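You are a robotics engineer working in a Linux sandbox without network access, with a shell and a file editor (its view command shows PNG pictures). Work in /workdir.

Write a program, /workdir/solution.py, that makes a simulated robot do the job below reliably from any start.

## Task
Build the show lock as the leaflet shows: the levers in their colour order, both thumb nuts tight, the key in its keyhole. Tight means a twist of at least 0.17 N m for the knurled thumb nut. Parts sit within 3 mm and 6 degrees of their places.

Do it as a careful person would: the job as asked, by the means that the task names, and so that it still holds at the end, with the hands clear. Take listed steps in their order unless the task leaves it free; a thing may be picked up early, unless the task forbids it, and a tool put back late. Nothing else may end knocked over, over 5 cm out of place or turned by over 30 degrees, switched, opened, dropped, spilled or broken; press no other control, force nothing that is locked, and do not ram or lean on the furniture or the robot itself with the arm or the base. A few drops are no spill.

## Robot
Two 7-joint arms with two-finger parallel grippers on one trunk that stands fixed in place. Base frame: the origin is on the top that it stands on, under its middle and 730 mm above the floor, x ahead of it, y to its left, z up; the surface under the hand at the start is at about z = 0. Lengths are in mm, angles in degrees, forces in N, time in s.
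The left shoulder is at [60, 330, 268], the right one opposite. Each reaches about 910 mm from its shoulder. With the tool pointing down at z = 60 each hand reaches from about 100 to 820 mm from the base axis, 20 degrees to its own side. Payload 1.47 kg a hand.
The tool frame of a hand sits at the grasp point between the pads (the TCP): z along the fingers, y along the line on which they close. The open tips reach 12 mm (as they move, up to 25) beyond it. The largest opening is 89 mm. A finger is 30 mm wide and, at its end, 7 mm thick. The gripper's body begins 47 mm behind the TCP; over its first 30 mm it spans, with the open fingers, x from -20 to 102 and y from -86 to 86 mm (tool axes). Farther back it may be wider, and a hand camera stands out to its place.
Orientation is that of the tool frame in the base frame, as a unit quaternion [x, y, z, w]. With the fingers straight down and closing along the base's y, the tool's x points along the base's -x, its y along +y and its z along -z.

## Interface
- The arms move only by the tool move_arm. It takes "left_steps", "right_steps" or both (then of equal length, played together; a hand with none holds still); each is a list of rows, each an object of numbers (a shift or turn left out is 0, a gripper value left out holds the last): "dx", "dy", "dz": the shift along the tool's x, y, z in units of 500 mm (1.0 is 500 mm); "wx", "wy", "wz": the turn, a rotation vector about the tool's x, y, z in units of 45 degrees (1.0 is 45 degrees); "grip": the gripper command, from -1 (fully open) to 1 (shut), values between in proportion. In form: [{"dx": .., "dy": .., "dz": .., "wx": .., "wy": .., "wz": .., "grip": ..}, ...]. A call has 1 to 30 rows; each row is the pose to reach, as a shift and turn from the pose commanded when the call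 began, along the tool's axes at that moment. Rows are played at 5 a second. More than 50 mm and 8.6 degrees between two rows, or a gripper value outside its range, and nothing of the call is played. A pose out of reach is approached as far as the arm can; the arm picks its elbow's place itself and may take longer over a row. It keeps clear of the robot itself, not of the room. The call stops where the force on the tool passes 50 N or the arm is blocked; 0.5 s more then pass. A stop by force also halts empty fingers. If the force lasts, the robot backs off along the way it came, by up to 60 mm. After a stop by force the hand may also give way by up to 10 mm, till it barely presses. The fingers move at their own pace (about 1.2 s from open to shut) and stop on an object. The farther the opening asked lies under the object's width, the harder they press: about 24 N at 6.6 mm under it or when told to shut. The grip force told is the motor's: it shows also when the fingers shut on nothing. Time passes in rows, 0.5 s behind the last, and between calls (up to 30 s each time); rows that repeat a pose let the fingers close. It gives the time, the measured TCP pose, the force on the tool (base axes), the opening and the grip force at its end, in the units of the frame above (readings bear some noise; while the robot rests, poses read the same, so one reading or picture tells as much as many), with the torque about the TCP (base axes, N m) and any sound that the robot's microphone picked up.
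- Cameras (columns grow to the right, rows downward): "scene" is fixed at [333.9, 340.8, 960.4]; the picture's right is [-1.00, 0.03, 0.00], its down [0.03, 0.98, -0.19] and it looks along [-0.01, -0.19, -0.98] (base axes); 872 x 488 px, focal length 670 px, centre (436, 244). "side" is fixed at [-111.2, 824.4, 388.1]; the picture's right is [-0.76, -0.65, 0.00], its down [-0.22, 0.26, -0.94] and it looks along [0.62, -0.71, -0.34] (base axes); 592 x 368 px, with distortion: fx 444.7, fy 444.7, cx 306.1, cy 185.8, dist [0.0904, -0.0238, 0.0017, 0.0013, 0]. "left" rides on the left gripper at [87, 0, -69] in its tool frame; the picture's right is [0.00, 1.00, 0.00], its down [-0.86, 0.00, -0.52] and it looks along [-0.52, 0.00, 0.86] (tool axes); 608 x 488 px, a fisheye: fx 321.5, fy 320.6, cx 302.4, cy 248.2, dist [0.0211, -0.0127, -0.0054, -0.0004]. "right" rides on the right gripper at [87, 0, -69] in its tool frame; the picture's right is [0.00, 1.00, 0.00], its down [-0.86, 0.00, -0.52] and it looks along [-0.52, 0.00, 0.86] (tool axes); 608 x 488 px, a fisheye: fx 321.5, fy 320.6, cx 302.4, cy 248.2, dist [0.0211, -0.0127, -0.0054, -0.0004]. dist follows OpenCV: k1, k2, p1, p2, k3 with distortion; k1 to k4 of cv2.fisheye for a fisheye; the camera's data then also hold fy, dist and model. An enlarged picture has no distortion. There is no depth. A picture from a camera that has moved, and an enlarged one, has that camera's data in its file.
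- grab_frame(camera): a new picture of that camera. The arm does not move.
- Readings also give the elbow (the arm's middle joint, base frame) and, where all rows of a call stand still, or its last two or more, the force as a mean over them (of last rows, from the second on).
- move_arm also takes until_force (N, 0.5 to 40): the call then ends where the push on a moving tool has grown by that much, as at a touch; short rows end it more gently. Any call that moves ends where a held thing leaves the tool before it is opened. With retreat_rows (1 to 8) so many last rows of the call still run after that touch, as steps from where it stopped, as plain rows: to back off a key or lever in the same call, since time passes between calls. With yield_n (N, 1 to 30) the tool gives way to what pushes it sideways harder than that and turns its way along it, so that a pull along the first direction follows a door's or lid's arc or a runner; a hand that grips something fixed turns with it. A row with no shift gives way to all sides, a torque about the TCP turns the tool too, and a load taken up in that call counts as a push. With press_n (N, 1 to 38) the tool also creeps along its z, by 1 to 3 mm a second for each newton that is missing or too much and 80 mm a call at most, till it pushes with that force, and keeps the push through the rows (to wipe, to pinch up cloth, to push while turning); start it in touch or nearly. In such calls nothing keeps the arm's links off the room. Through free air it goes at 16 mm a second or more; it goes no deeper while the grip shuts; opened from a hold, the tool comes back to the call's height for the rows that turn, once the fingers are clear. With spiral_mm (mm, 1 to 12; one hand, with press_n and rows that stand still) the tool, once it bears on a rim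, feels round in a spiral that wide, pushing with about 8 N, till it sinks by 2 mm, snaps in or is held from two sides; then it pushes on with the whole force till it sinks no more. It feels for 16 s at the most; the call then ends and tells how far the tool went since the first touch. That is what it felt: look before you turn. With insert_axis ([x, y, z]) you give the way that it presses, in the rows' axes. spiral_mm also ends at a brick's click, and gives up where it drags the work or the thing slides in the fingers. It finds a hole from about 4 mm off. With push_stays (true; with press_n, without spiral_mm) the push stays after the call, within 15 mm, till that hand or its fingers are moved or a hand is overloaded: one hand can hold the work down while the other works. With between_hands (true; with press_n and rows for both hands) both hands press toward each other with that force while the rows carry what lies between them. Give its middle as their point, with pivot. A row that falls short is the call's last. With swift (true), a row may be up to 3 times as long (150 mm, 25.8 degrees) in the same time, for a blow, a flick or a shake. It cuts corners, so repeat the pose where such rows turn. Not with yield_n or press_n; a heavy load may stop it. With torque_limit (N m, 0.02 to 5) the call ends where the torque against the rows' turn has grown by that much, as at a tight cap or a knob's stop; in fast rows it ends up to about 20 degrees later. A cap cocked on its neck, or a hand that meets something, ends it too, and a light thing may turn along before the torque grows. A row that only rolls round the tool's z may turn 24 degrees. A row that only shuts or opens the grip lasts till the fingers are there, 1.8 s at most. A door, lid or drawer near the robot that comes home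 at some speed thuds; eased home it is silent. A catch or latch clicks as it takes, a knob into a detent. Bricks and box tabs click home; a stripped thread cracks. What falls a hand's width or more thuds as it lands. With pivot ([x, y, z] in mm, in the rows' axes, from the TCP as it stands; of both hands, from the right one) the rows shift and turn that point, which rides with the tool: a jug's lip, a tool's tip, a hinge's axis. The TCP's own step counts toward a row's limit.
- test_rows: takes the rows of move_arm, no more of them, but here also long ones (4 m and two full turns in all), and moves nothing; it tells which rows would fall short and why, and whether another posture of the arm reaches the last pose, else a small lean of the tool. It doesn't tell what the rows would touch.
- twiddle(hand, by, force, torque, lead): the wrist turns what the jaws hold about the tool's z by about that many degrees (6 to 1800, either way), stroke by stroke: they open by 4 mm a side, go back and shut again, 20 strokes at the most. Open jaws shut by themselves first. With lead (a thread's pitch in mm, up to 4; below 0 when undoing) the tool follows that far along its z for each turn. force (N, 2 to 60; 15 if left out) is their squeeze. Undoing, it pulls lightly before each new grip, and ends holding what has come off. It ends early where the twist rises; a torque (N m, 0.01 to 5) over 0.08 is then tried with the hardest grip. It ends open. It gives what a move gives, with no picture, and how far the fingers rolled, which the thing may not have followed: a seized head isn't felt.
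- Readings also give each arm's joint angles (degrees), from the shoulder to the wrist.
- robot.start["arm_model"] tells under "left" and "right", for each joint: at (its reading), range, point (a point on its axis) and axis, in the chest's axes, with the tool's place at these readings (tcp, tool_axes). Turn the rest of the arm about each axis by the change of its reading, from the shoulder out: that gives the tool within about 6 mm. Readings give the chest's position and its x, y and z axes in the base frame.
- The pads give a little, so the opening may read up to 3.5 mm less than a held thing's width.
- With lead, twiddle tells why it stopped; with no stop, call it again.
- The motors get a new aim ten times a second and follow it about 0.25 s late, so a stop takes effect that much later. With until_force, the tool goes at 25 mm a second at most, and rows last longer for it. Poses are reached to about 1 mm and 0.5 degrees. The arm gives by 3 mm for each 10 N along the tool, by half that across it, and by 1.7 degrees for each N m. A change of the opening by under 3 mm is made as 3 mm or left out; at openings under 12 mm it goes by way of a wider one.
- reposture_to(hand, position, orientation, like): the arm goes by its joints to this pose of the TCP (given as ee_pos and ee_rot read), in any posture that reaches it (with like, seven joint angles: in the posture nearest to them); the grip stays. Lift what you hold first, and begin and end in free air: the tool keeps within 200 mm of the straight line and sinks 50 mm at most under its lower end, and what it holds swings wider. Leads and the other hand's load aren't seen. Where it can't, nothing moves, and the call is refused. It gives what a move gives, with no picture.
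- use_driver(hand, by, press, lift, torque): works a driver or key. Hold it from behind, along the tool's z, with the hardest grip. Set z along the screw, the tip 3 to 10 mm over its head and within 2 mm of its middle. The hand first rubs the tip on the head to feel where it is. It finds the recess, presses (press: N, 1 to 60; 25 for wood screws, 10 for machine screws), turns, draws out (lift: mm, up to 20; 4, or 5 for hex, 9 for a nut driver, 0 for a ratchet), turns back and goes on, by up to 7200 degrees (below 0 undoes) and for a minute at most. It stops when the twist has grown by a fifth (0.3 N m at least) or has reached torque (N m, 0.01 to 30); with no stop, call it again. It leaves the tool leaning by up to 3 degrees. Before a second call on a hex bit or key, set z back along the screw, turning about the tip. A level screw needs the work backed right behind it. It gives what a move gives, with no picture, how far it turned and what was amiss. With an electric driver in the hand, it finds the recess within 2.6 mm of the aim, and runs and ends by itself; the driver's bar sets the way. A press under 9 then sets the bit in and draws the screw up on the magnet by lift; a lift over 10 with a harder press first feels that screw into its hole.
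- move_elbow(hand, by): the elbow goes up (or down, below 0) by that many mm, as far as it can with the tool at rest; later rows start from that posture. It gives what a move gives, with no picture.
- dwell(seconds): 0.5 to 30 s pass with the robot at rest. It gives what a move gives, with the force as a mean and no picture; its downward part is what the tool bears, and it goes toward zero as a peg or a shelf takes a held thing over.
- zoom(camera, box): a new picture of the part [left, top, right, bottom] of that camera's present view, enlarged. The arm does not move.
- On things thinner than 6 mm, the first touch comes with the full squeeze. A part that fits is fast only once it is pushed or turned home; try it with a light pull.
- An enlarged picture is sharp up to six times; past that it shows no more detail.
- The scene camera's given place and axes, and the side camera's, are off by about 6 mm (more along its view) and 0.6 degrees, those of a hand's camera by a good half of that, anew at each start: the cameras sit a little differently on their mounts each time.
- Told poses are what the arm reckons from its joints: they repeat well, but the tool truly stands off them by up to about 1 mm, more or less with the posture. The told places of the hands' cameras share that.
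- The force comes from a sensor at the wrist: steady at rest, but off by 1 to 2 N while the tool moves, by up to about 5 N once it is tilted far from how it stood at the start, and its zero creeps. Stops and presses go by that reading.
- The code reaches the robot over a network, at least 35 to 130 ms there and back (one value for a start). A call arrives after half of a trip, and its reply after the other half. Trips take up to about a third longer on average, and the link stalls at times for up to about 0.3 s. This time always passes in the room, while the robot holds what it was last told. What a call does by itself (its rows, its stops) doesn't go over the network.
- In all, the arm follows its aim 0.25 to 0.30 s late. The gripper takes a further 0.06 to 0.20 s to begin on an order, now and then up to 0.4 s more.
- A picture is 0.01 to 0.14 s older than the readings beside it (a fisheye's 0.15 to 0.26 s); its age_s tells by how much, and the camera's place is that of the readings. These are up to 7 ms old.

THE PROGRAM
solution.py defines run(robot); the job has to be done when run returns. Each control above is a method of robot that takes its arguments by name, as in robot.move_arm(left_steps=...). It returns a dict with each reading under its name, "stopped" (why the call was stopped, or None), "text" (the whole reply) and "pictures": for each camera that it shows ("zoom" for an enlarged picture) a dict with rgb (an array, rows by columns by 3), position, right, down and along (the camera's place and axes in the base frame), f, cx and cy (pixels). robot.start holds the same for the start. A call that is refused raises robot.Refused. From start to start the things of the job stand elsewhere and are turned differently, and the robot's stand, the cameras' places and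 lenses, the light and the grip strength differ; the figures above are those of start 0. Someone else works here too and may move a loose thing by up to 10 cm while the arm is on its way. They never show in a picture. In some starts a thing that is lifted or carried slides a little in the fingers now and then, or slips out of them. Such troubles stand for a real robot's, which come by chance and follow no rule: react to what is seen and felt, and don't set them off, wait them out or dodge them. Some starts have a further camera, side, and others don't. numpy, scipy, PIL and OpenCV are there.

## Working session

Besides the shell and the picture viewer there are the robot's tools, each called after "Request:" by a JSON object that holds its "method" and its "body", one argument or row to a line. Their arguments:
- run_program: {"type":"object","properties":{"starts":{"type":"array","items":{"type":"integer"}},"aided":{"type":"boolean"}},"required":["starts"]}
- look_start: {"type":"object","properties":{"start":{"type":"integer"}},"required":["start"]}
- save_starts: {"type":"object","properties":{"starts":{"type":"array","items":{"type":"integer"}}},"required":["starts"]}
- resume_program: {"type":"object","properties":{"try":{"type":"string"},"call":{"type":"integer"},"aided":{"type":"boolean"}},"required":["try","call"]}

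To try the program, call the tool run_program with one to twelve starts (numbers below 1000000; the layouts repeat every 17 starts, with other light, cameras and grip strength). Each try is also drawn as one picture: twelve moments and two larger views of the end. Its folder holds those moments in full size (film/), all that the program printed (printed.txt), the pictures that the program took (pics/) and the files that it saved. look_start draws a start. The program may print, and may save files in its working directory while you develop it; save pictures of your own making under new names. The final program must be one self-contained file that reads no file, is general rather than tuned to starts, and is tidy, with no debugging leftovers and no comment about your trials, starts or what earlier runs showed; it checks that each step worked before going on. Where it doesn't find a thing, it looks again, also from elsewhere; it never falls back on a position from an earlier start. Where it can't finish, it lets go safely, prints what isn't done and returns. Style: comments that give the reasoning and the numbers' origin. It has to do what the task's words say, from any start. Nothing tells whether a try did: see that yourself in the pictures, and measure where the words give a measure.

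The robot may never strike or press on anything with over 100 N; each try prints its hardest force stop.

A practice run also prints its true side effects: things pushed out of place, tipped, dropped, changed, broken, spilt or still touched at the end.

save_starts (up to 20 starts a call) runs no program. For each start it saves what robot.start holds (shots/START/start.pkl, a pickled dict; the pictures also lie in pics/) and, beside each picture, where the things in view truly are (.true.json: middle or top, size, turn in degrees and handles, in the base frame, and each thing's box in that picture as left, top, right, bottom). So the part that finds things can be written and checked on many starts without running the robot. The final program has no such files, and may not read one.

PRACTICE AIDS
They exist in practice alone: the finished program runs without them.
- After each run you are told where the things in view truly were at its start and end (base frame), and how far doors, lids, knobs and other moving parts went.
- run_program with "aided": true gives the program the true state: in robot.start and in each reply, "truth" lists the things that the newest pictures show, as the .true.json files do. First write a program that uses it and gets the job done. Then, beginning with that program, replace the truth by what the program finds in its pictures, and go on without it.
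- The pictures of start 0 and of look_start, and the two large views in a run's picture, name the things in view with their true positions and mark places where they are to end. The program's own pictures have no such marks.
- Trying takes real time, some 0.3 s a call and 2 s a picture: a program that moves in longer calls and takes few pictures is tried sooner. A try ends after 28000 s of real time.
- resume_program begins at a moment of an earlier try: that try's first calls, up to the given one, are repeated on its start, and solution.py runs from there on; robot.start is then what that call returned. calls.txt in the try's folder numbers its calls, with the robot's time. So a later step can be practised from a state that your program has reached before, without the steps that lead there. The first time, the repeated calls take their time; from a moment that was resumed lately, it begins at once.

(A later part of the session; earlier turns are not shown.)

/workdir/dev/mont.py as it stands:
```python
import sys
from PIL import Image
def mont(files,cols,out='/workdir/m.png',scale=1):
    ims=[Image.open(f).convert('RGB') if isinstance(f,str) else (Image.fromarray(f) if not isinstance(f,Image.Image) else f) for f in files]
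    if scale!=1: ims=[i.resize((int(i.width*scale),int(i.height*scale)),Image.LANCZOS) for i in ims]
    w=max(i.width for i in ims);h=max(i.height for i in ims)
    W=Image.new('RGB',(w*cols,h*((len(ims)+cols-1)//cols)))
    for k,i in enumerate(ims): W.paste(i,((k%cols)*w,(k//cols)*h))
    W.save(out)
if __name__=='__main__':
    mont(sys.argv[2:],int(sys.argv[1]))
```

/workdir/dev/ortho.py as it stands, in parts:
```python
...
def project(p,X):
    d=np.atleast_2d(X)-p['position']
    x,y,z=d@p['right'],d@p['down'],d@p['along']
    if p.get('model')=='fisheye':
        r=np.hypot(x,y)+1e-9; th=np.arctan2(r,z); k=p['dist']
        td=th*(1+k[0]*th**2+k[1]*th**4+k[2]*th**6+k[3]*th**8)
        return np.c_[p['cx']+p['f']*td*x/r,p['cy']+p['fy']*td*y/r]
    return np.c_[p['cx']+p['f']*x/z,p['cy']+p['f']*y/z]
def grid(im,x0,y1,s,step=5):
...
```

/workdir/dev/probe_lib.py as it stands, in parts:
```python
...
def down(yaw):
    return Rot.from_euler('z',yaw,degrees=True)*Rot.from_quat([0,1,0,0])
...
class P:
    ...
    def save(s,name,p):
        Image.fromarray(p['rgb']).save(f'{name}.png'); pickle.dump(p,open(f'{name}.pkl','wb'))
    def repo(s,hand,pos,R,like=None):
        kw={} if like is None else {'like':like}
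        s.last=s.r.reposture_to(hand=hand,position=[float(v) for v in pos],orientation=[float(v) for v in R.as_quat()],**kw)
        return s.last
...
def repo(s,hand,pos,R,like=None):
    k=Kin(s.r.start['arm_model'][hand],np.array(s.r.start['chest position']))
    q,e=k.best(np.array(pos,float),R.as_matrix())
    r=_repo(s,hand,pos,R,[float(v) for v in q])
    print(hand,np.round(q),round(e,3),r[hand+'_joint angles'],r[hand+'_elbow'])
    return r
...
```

Request:
{"method": "run_program", "body": {
  "starts": [0]
}}

```text
start 0: the program ran to its end; ended at 105 s after 120 calls; force stops 0; side effects: none; picture: runs/005_start0/film.png
truly, at the start (base frame, mm): show lock case middle [297.0, 143.0, 31.0], turned 17.0 degrees; lock bolt middle [237.0, 355.0, 10.0], turned 2.0 degrees; red lock lever middle [473.0, 252.0, 20.0], turned 1.0 degrees; blue lock lever middle [475.0, 148.0, 20.0], turned 1.0 degrees; gold lock lever middle [477.0, 44.0, 20.0], turned 1.0 degrees; green lock lever middle [474.0, 200.0, 20.0], turned 1.0 degrees; purple lock lever middle [476.0, 96.0, 20.0], turned 1.0 degrees; pivot collar middle [249.0, -11.0, 21.0], turned -89.0 degrees; latch bar middle [203.0, 405.0, 10.0], turned -4.0 degrees; handle follower middle [272.0, 264.0, 16.0], turned 77.0 degrees; keyway sleeve middle [98.0, 82.0, 12.0], turned -179.0 degrees; clear lock cover middle [335.0, -47.0, 30.0], turned 93.0 degrees; show lock key middle [423.0, 353.0, 45.0], turned -74.0 degrees; knurled thumb nut middle [293.0, 411.0, 7.0], turned 116.0 degrees; knurled thumb nut middle [195.0, 269.0, 7.0], turned -70.0 degrees; cover rest middle [364.0, -38.0, 9.0], turned -84.0 degrees
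truly, at the end (base frame, mm): show lock case middle [297.0, 143.0, 31.0], turned 17.0 degrees; lock bolt middle [237.0, 355.0, 10.0], turned 2.0 degrees; red lock lever middle [473.0, 252.0, 20.0], turned 1.0 degrees; blue lock lever middle [475.0, 148.0, 20.0], turned 1.0 degrees; gold lock lever middle [477.0, 44.0, 20.0], turned 1.0 degrees; green lock lever middle [474.0, 200.0, 20.0], turned 1.0 degrees; purple lock lever middle [476.0, 96.0, 20.0], turned 1.0 degrees; pivot collar middle [249.0, -11.0, 21.0], turned -89.0 degrees; latch bar middle [203.0, 405.0, 10.0], turned -4.0 degrees; handle follower middle [272.0, 264.0, 16.0], turned 77.0 degrees; keyway sleeve middle [98.0, 82.0, 12.0], turned -179.0 degrees; clear lock cover middle [335.0, -47.0, 30.0], turned 93.0 degrees; show lock key middle [423.0, 353.0, 45.0], turned -74.0 degrees; knurled thumb nut middle [293.0, 411.0, 7.0], turned 116.0 degrees; knurled thumb nut middle [195.0, 269.0, 7.0], turned -70.0 degrees; key block middle [420.0, 353.0, 15.0], turned -74.0 degrees
short: row 1, 2 (row 1: the arm would meet the robot's body; short by 217.0 mm and 10.0 degrees; another posture of the arm reaches the last pose)
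[71, 127, 45] 15 180 left hand would fall short: row 1, 2 (row 1: the arm would meet the robot's body; short by 263.0 mm and 72.0 degrees; another posture of the arm reaches the last pose)
[71, 127, 45] 15 -90 every row is in reach
[71, 127, 45] 30 0 every row is in reach
[71, 127, 45] 30 90 left hand would fall short: row 1, 2 (row 1: the arm would meet the robot's body; short by 227.0 mm and 20.0 degrees; another posture of the arm reaches the last pose)
[71, 127, 45] 30 180 left hand would fall short: row 1, 2 (row 1: the arm would meet the robot's body; short by 274.0 mm and 76.0 degrees; another posture of the arm reaches the last pose)
[71, 127, 45] 30 -90 every row is in reach
[90, 72, 40] 0 0 left hand would fall short: row 1, 2 (row 1: the arm would meet the robot's body; short by 234.0 mm and 52.0 degrees; another posture of the arm reaches the last pose)
[90, 72, 40] 0 90 left hand would fall short: row 1, 2 (row 1: the arm would meet the robot's body; short by 234.0 mm and 4.0 degrees; another posture of the arm reaches the last pose)
[90, 72, 40] 0 180 left hand would fall short: row 1, 2 (row 1: the arm would meet the robot's body; short by 281.0 mm and 72.0 degrees; another posture of the arm reaches the last pose)
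[90, 72, 40] 0 -90 every row is in reach
[90, 72, 40] 15 0 every row is in reach
[90, 72, 40] 15 90 left hand would fall short: row 1, 2 (row 1: the arm would meet the robot's body; short by 240.0 mm and 10.0 degrees; another posture of the arm reaches the last pose)
[90, 72, 40] 15 180 left hand would fall short: row 1, 2 (row 1: the arm would meet the robot's body; short by 290.0 mm and 75.0 degrees; another posture of the arm reaches the last pose)
[90, 72, 40] 15 -90 every row is in reach
[90, 72, 40] 30 0 every row is in reach
[90, 72, 40] 30 90 left hand would fall short: row 1, 2 (row 1: the arm would meet the robot's body; short by 244.0 mm and 20.0 degrees; no clear posture reaches the last pose from here; it does with the tool turned by [-15.0, -2.0, 0.0] degrees about the base axes)
[90, 72, 40] 30 180 left hand would fall short: row 1, 2 (row 1: the arm would meet the robot's body; short by 302.0 mm and 80.0 degrees; another posture of the arm reaches the last pose)
[90, 72, 40] 30 -90 every row is in reach
dict_keys(['stopped', 'text', 'every row is in reach', 'pictures'])
```

```bash
cd /workdir/runs/005_start0; sed -n 3,18p printed.txt | cut -c1-200; grep -n "allow" printed.txt | head -2; grep "^\[1" printed.txt | sed -e 's/left hand would fall short: //' -e "s/the arm would meet the robot's body/BODY/" -e 's/another posture of the arm reaches the last pose/OTHER/' -e 's/no clear posture reaches the last pose from here/NONE/' -e 's/every row is in reach/OK/' -e 's/degrees//g' | cut -c1-150 | head -48 | awk 'NR<=24 || NR%12==1'; python3 -c "
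import sys; sys.path.insert(0,'/workdir/dev')
from mont import mont
mont(['own.png','g_a.png','g_b.png','g_c.png','post.png','/workdir/shots/8/pics/000_side.png'],3,scale=0.85)"
```

```text
-0.5 66.9 [379.6, 265.4, 19.6] [-0.4, -0.1, 1.2] stopped in row 18 (left hand): the force on the tool changed by as much as was asked; the commanded pose now lies on the row's line, as far along as th
    [379.6, 265.4, 19.6] [-0.3, -0.1, 1.0]
-0.2 52.8 [379.9, 264.7, 22.7] [0.0, 0.0, 0.6] stopped in row 18 (left hand): the force on the tool changed by as much as was asked; the commanded pose now lies on the row's line, as far along as the 
    [379.9, 264.7, 22.7] [0.0, -0.2, 0.4]
0.1 40.1 [380.2, 264.6, 24.3] [0.0, 0.0, 0.4] stopped in row 15 (left hand): the force on the tool changed by as much as was asked; the commanded pose now lies on the row's line, as far along as the t
    [380.2, 264.7, 24.3] [0.1, 0.0, 0.4]
0.3 30.8 [380.1, 264.9, 24.9] [0.2, 0.0, 0.7] stopped in row 15 (left hand): the force on the tool changed by as much as was asked; the commanded pose now lies on the row's line, as far along as the t
    [379.9, 264.9, 24.9] [0.3, -0.1, 0.5]
0.5 22.0 [379.8, 265.5, 25.3] [0.3, 0.1, 0.7] stopped in row 15 (left hand): the force on the tool changed by as much as was asked; the commanded pose now lies on the row's line, as far along as the t
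    [379.8, 265.5, 25.3] [0.4, 0.1, 0.5]
0.7 12.7 [380.4, 265.5, 25.4] [-0.1, 0.2, 0.3] stopped in row 15 (left hand): the force on the tool changed by as much as was asked; the commanded pose now lies on the row's line, as far along as the 
    [380.3, 265.5, 25.4] [-0.1, 0.1, 0.3]
0.9 4.0 [379.9, 264.8, 24.9] [-0.1, 0.1, 0.5] stopped in row 15 (left hand): the force on the tool changed by as much as was asked; the commanded pose now lies on the row's line, as far along as the t
    [379.9, 264.8, 24.9] [0.0, 0.1, 0.3]
1 0.0 [379.9, 264.8, 24.7] [-0.1, 0.0, 0.4] stopped in row 16 (left hand): the force on the tool changed by as much as was asked; the commanded pose now lies on the row's line, as far along as the too
    [379.9, 264.8, 24.7] [-0.1, 0.1, 0.3]
59:left joints allow a turn about the tool's z of: [200.0, -240.0]
[109, 411, 25] 0 0 row 1, 2 (row 1: BODY; short by 124.0 mm and 36.0 ; NONE)
[109, 411, 25] 0 90 row 1, 2 (row 1: BODY; short by 142.0 mm and 103.0 ; NONE)
[109, 411, 25] 0 180 row 1, 2 (row 1: joint 2, 4 at its end (1 is at the shoulder); short by 69.0 mm and 40.0 ; NONE; it does with the tool turned by 
[109, 411, 25] 0 -90 row 1, 2 (row 1: joint 2, 4, 7 at its end (1 is at the shoulder); short by 69.0 mm and 10.0 ; NONE)
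[109, 411, 25] 15 0 row 1, 2 (row 1: BODY; short by 106.0 mm and 31.0 ; NONE; it does with the tool turned by [-26.0, 16.0, 0.0]  about the base axes)
[109, 411, 25] 15 90 row 1, 2 (row 1: BODY; short by 131.0 mm and 95.0 ; NONE)
[109, 411, 25] 15 180 row 1, 2 (row 1: BODY; short by 24.0 mm and 14.0 ; NONE; it does with the tool turned by [-14.0, -3.0, 3.0]  about the base axes
[109, 411, 25] 15 -90 row 1, 2 (row 1: BODY; short by 51.0 mm and 9.0 ; NONE)
[109, 411, 25] 30 0 row 1, 2 (row 1: BODY; short by 77.0 mm and 24.0 ; NONE; it does with the tool turned by [-13.0, 8.0, 0.0]  about the base axes)
[109, 411, 25] 30 90 row 1, 2 (row 1: BODY; short by 136.0 mm and 100.0 ; NONE)
[109, 411, 25] 30 180 row 1, 2 (row 1: BODY; short by 32.0 mm and 19.0 ; OTHER)
[109, 411, 25] 30 -90 row 1, 2 (row 1: BODY; short by 35.0 mm and 7.0 ; NONE)
[137, 380, 25] 0 0 row 1, 2 (row 1: BODY; short by 100.0 mm and 18.0 ; NONE)
[137, 380, 25] 0 90 row 1, 2 (row 1: BODY; short by 114.0 mm and 80.0 ; NONE)
[137, 380, 25] 0 180 row 1, 2 (row 1: joint 2, 4 at its end (1 is at the shoulder); short by 54.0 mm and 44.0 ; NONE)
[137, 380, 25] 0 -90 row 1, 2 (row 1: joint 2, 4 at its end (1 is at the shoulder); short by 54.0 mm and 17.0 ; NONE)
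[137, 380, 25] 15 0 row 1, 2 (row 1: BODY; short by 82.0 mm and 16.0 ; NONE)
[137, 380, 25] 15 90 row 1, 2 (row 1: BODY; short by 110.0 mm and 77.0 ; NONE)
[137, 380, 25] 15 180 row 1, 2 (row 1: BODY; short by 16.0 mm and 13.0 ; NONE; it does with the tool turned by [6.0, 29.0, -6.0]  about the base axes)
[137, 380, 25] 15 -90 row 1, 2 (row 1: BODY; short by 41.0 mm and 13.0 ; NONE)
[137, 380, 25] 30 0 row 1, 2 (row 1: BODY; short by 51.0 mm and 13.0 ; NONE)
[137, 380, 25] 30 90 row 1, 2 (row 1: joint 2, 7 at its end (1 is at the shoulder); short by 47.0 mm and 34.0 ; NONE)
[137, 380, 25] 30 180 row 1, 2 (row 1: BODY; short by 26.0 mm and 21.0 ; NONE)
[137, 380, 25] 30 -90 row 1, 2 (row 1: BODY; short by 29.0 mm and 10.0 ; NONE)
[125, 261, 25] 0 0 row 1, 2 (row 1: BODY; short by 132.0 mm and 28.0 ; NONE)
[172, 300, 25] 0 0 row 1, 2 (row 1: BODY; short by 84.0 mm and 8.0 ; NONE)
```

View /workdir/m.png

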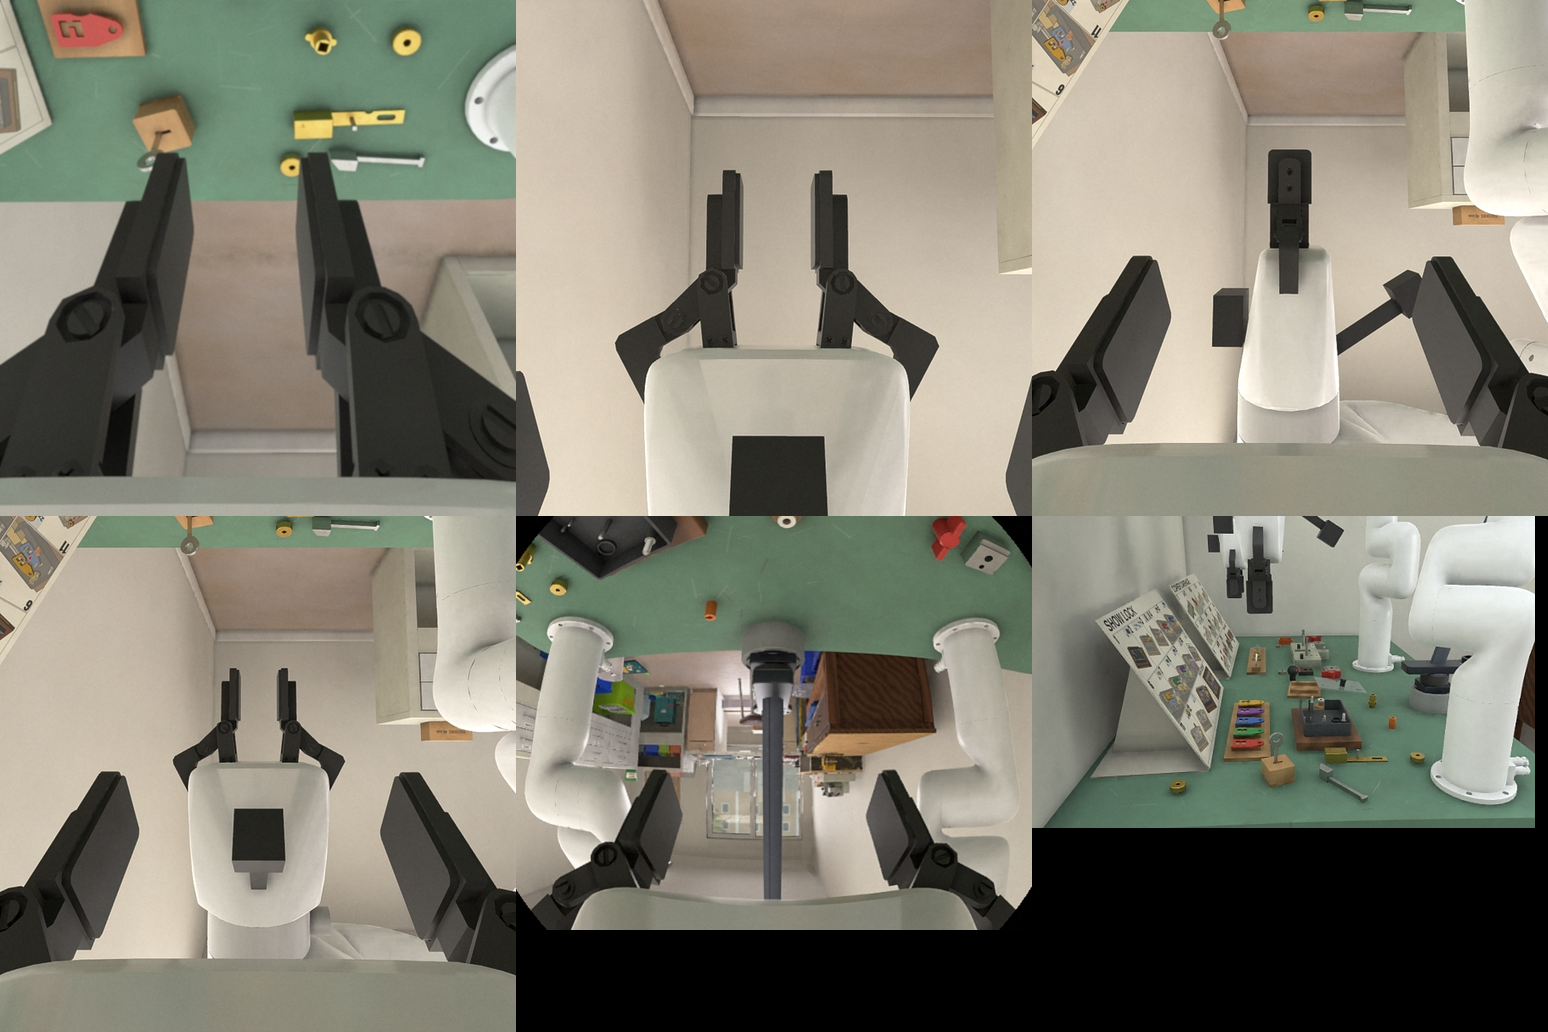

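```bash
cd /workdir
cat dev/probe_lib.py > solution.py; cat >> solution.py <<'E'
def rows(b,hand,pos,R,grip=None,n=None):
    l=b.last; p0=np.array(l[hand+'_ee_pos']); R0=Rot.from_quat(l[hand+'_ee_rot'])
    d=R0.inv().apply(np.array(pos)-p0); w=np.degrees((R0.inv()*R).as_rotvec())
    n=n or int(max(np.linalg.norm(d)/45,np.linalg.norm(w)/8))+1
    return [dict(zip(('dx','dy','dz','wx','wy','wz'),map(float,np.r_[d/500,w/45]*i/n))) for i in range(1,n+1)]
def code(t):
    x=t['text']
    return 'Y' if 'every row' in x else 'o' if 'another posture' in x else 'b' if 'body' in x else 'a' if 'other arm' in x or 'left arm' in x else '-'
def run(robot):
    b=P(robot)
    b.repo('left',[95,728,400],down(85))
    b.save('s',robot.grab_frame(camera='scene')['pictures']['scene'])
    b.repo('right',[280,230,130],down(60))
    seen=set()
    for tgt in ([109,411,28],[137,380,28],[125,261,28],[166,331,28],[166,382,28],[143,264,28],[71,127,50],[90,72,40],[98,82,28],[110,47,40]):
        out=[]
        for tilt in (-15,0,15,30):
            s=''
            for yaw in range(0,360,30):
                a=np.radians(yaw)
                R=down(yaw)*Rot.from_euler('y',tilt,degrees=True)
                t=robot.test_rows(right_steps=rows(b,'right',np.array(tgt)+[0,0,50],R,n=1)+rows(b,'right',tgt,R,n=1))
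                s+=code(t)
                k=t['text'].split('row 1:')[-1].split(';')[0]
                if k not in seen: seen.add(k)
            out.append(f'{tilt}:{s}')
        print('R',tgt,*out)
    b.repo('right',[300,-300,330],down(0))
    b.repo('left',[300,420,120],down(0))
    for tgt in ([109,411,28],[137,380,28],[125,261,28],[166,331,28],[166,382,28],[205,372,28],[250,330,28],[71,127,50]):
        out=[]
        a=np.degrees(np.arctan2(tgt[1]-330,tgt[0]-60))
        for tilt in (-45,-30,-15,0,15,30,45):
            s=''
            for yaw in range(0,360,45):
                R=down(yaw+a)*Rot.from_euler('y',tilt,degrees=True)
                t=robot.test_rows(left_steps=rows(b,'left',np.array(tgt)+[0,0,50],R,n=1)+rows(b,'left',tgt,R,n=1))
                s+=code(t)
            out.append(f'{tilt}:{s}')
        print('L',tgt,*out)
    print(list(seen)[:12])
E
python3 - <<'E'
import sys; sys.path.insert(0,'/workdir/dev')
from ortho import *
from PIL import Image
from mont import mont
def plane(p,o,ex,ez,x0,x1,z0,z1,s):
    X,Z=np.meshgrid(x0+(np.arange((x1-x0)*s)+.5)/s,z1-(np.arange((z1-z0)*s)+.5)/s)
    P=np.array(o)+X.reshape(-1,1)*ex+Z.reshape(-1,1)*ez
    uv=project(p,P).astype(np.float32)-.5
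    im=cv2.remap(p['rgb'],uv[:,0].reshape(X.shape),uv[:,1].reshape(X.shape),cv2.INTER_CUBIC)
    return grid(np.clip(im*1.5,0,255).astype(np.uint8),x0,z1,s,10)
L=lambda n:pickle.load(open(f'/workdir/runs/005_start0/{n}.pkl','rb'))
a=plane(L('g_a'),[330,185,300],np.array([1,0,0]),np.array([0,0,1]),-80,80,-35,75,5)
b=plane(L('g_b'),[330,190,300],np.array([-1,0,0]),np.array([0,0,1]),-80,150,-35,150,3)
mont([a,b],2)
E
```

```text
(no output)
```

View /workdir/m.png

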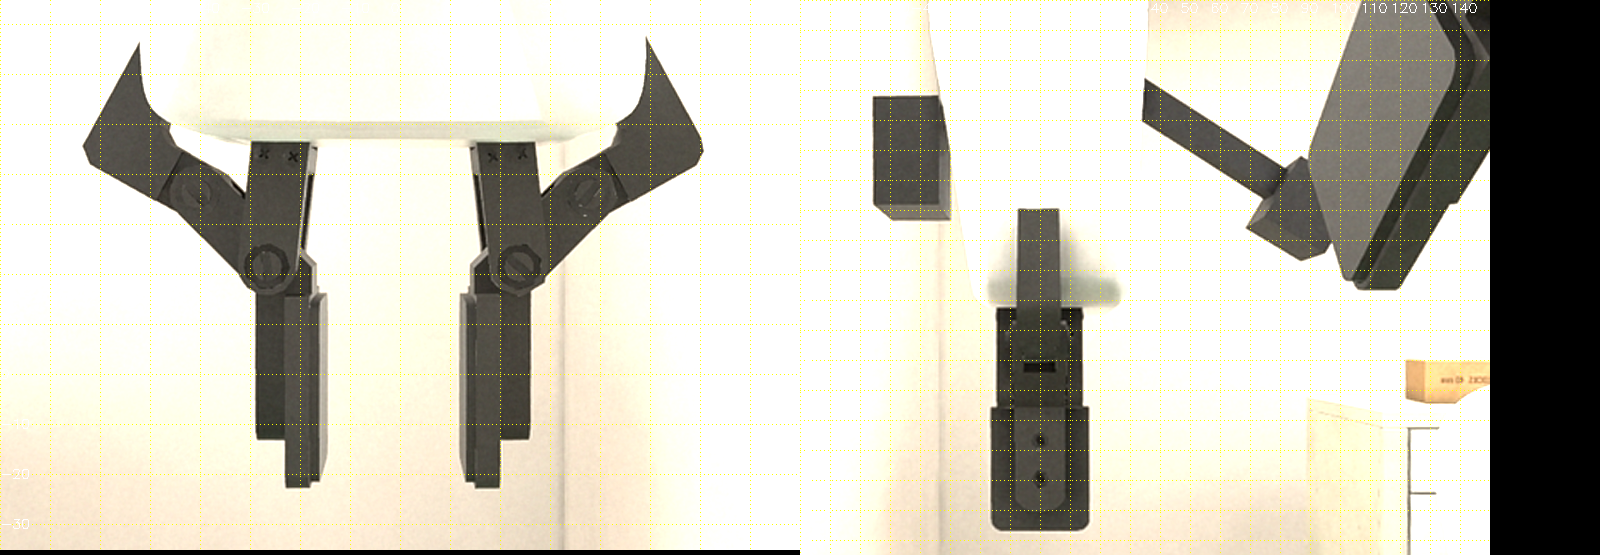

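Request:
{"method": "run_program", "body": {
  "starts": [0],
  "aided": true
}}

```text
start 0: the program ran to its end; ended at 89 s after 933 calls; force stops 0; side effects: none; picture: runs/006_start0/film.png
truly, at the start (base frame, mm): show lock case middle [297.0, 143.0, 31.0], turned 17.0 degrees; lock bolt middle [237.0, 355.0, 10.0], turned 2.0 degrees; red lock lever middle [473.0, 252.0, 20.0], turned 1.0 degrees; blue lock lever middle [475.0, 148.0, 20.0], turned 1.0 degrees; gold lock lever middle [477.0, 44.0, 20.0], turned 1.0 degrees; green lock lever middle [474.0, 200.0, 20.0], turned 1.0 degrees; purple lock lever middle [476.0, 96.0, 20.0], turned 1.0 degrees; pivot collar middle [249.0, -11.0, 21.0], turned -89.0 degrees; latch bar middle [203.0, 405.0, 10.0], turned -4.0 degrees; handle follower middle [272.0, 264.0, 16.0], turned 77.0 degrees; keyway sleeve middle [98.0, 82.0, 12.0], turned -179.0 degrees; clear lock cover middle [335.0, -47.0, 30.0], turned 93.0 degrees; show lock key middle [423.0, 353.0, 45.0], turned -74.0 degrees; knurled thumb nut middle [293.0, 411.0, 7.0], turned 116.0 degrees; knurled thumb nut middle [195.0, 269.0, 7.0], turned -70.0 degrees; cover rest middle [364.0, -38.0, 9.0], turned -84.0 degrees
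truly, at the end (base frame, mm): show lock case middle [297.0, 143.0, 31.0], turned 17.0 degrees; lock bolt middle [237.0, 355.0, 10.0], turned 2.0 degrees; red lock lever middle [473.0, 252.0, 20.0], turned 1.0 degrees; blue lock lever middle [475.0, 148.0, 20.0], turned 1.0 degrees; gold lock lever middle [477.0, 44.0, 20.0], turned 1.0 degrees; green lock lever middle [474.0, 200.0, 20.0], turned 1.0 degrees; purple lock lever middle [476.0, 96.0, 20.0], turned 1.0 degrees; pivot collar middle [249.0, -11.0, 21.0], turned -89.0 degrees; latch bar middle [203.0, 405.0, 10.0], turned -4.0 degrees; handle follower middle [272.0, 264.0, 16.0], turned 77.0 degrees; keyway sleeve middle [98.0, 82.0, 12.0], turned -179.0 degrees; clear lock cover middle [335.0, -47.0, 30.0], turned 93.0 degrees; show lock key middle [423.0, 353.0, 45.0], turned -74.0 degrees; knurled thumb nut middle [293.0, 411.0, 7.0], turned 116.0 degrees; knurled thumb nut middle [195.0, 269.0, 7.0], turned -70.0 degrees; key block middle [420.0, 353.0, 15.0], turned -74.0 degrees
left [  82.  -93.   -3.   92. -100.  176. -113.] 0.038 [25.1, -62.7, -50.2, 97.2, -52.3, 120.5, -132.0] [-145.0, 470.1, 432.0]
right [  69.   31.    0.   92.   -0.   58. -171.] 0.0 [69.4, 30.7, -0.9, 91.5, 0.4, 57.8, -171.6] [128.9, -148.0, 493.1]
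R [109, 411, 28] -15:babbab--aaab 0:abbbbb---aaa 15:aabbbb---aaa 30:a--bbb---aaa
R [137, 380, 28] -15:aabbb---aabb 0:babbb----aaa 15:aabbb----aaa 30:a--bb----aaa
R [125, 261, 28] -15:bbbba---aabb 0:bbbba----aab 15:bbbba----aaa 30:bbbba----aaa
R [166, 331, 28] -15:babbb-o-aabb 0:bbbb-----aaa 15:abbbb----aaa 30:a--b-----baa
R [166, 382, 28] -15:babbb---aaaa 0:bbabb----aaa 15:a--bb----aaa 30:---------bba
R [143, 264, 28] -15:abbboo--aabb 0:bbbbb----aaa 15:bbbba----aaa 30:bbbba----aaa
R [71, 127, 50] -15:YYbYYoooYaaY 0:YYYYYooooYYY 15:YYYaaooooYYY 30:YYYaaao--YYY
R [90, 72, 40] -15:YbbYYoooYYYY 0:YbYYYooooYYY 15:YYYYYooooYYY 30:YYYaa----YYY
R [98, 82, 28] -15:YbbYYoooYYYY 0:YbYYYooooYYY 15:YYYYYooooYYY 30:YYYaa-o-oYYY
R [110, 47, 40] -15:YbYYYoooYYYY 0:YbYYYooooYYY 15:YYYYYooooYYY 30:YYYYYo--obYY
right [   7.  -47.   -0.  138.   -0.   89. -173.] 0.0 [7.8, -47.0, -0.5, 138.3, -0.2, 88.7, -172.5] [-117.0, -355.0, 505.9]
left [-21. -35.   0. 167.   0.  48. 159.] 0.0 [-21.6, -35.5, 1.3, 167.3, 0.9, 48.1, 158.9] [-58.0, 282.0, 537.1]
L [109, 411, 28] -45:-bbbYb-- -30:-bbbYb-- -15:bbbbbb-- 0:bbb-bb-b 15:bbb-bbbb 30:bbb--bbb 45:Ybb-bbbb
L [137, 380, 28] -45:bbbbYbb- -30:-bbbYb-- -15:bbbbbb-- 0:bbbb-b-- 15:bbbb-bb- 30:bbbb-bbb 45:bbbb-bbb
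L [125, 261, 28] -45:---bobb- -30:--bbobb- -15:bbbbbbb- 0:bbbbbbb- 15:bbbbbbb- 30:bbbbbb-b 45:Ybbbbb-b
L [166, 331, 28] -45:--bbYbb- -30:-bbbYbb- -15:bbbbobb- 0:bbbb-bb- 15:bbbb-bb- 30:bbbb-bbb 45:Ybbb--bb
L [166, 382, 28] -45:-bbbYbb- -30:-bbbYbb- -15:-bbbYbb- 0:bbbb-bb- 15:bbbb-bb- 30:bbbb-bbb 45:Ybbb-bbb
L [205, 372, 28] -45:-bboYYb- -30:-bboYYb- -15:-oboYYbo 0:bobooobo 15:bobo-obY 30:YYbb--bY 45:YYbb-bbY
L [250, 330, 28] -45:-ooooYYo -30:-boooYYo -15:-ooooYYo 0:ooooooob 15:YoooooYY 30:YYoo--YY 45:YYoo-oYY
L [71, 127, 50] -45:boo-ooYo -30:bboboooo -15:oooooooo 0:oooooooo 15:oooooooo 30:oooobbob 45:Yoooboob
['every row is in reach', ' joint 7 at its end (1 is at the shoulder)', ' the arm is stretched', 'right hand would fall short: row 2 (row 2: the arm would meet the other arm', " the arm would meet the robot's body", ' the arm would meet the other arm', "right hand would fall short: row 2 (row 2: the arm would meet the robot's body"]
```

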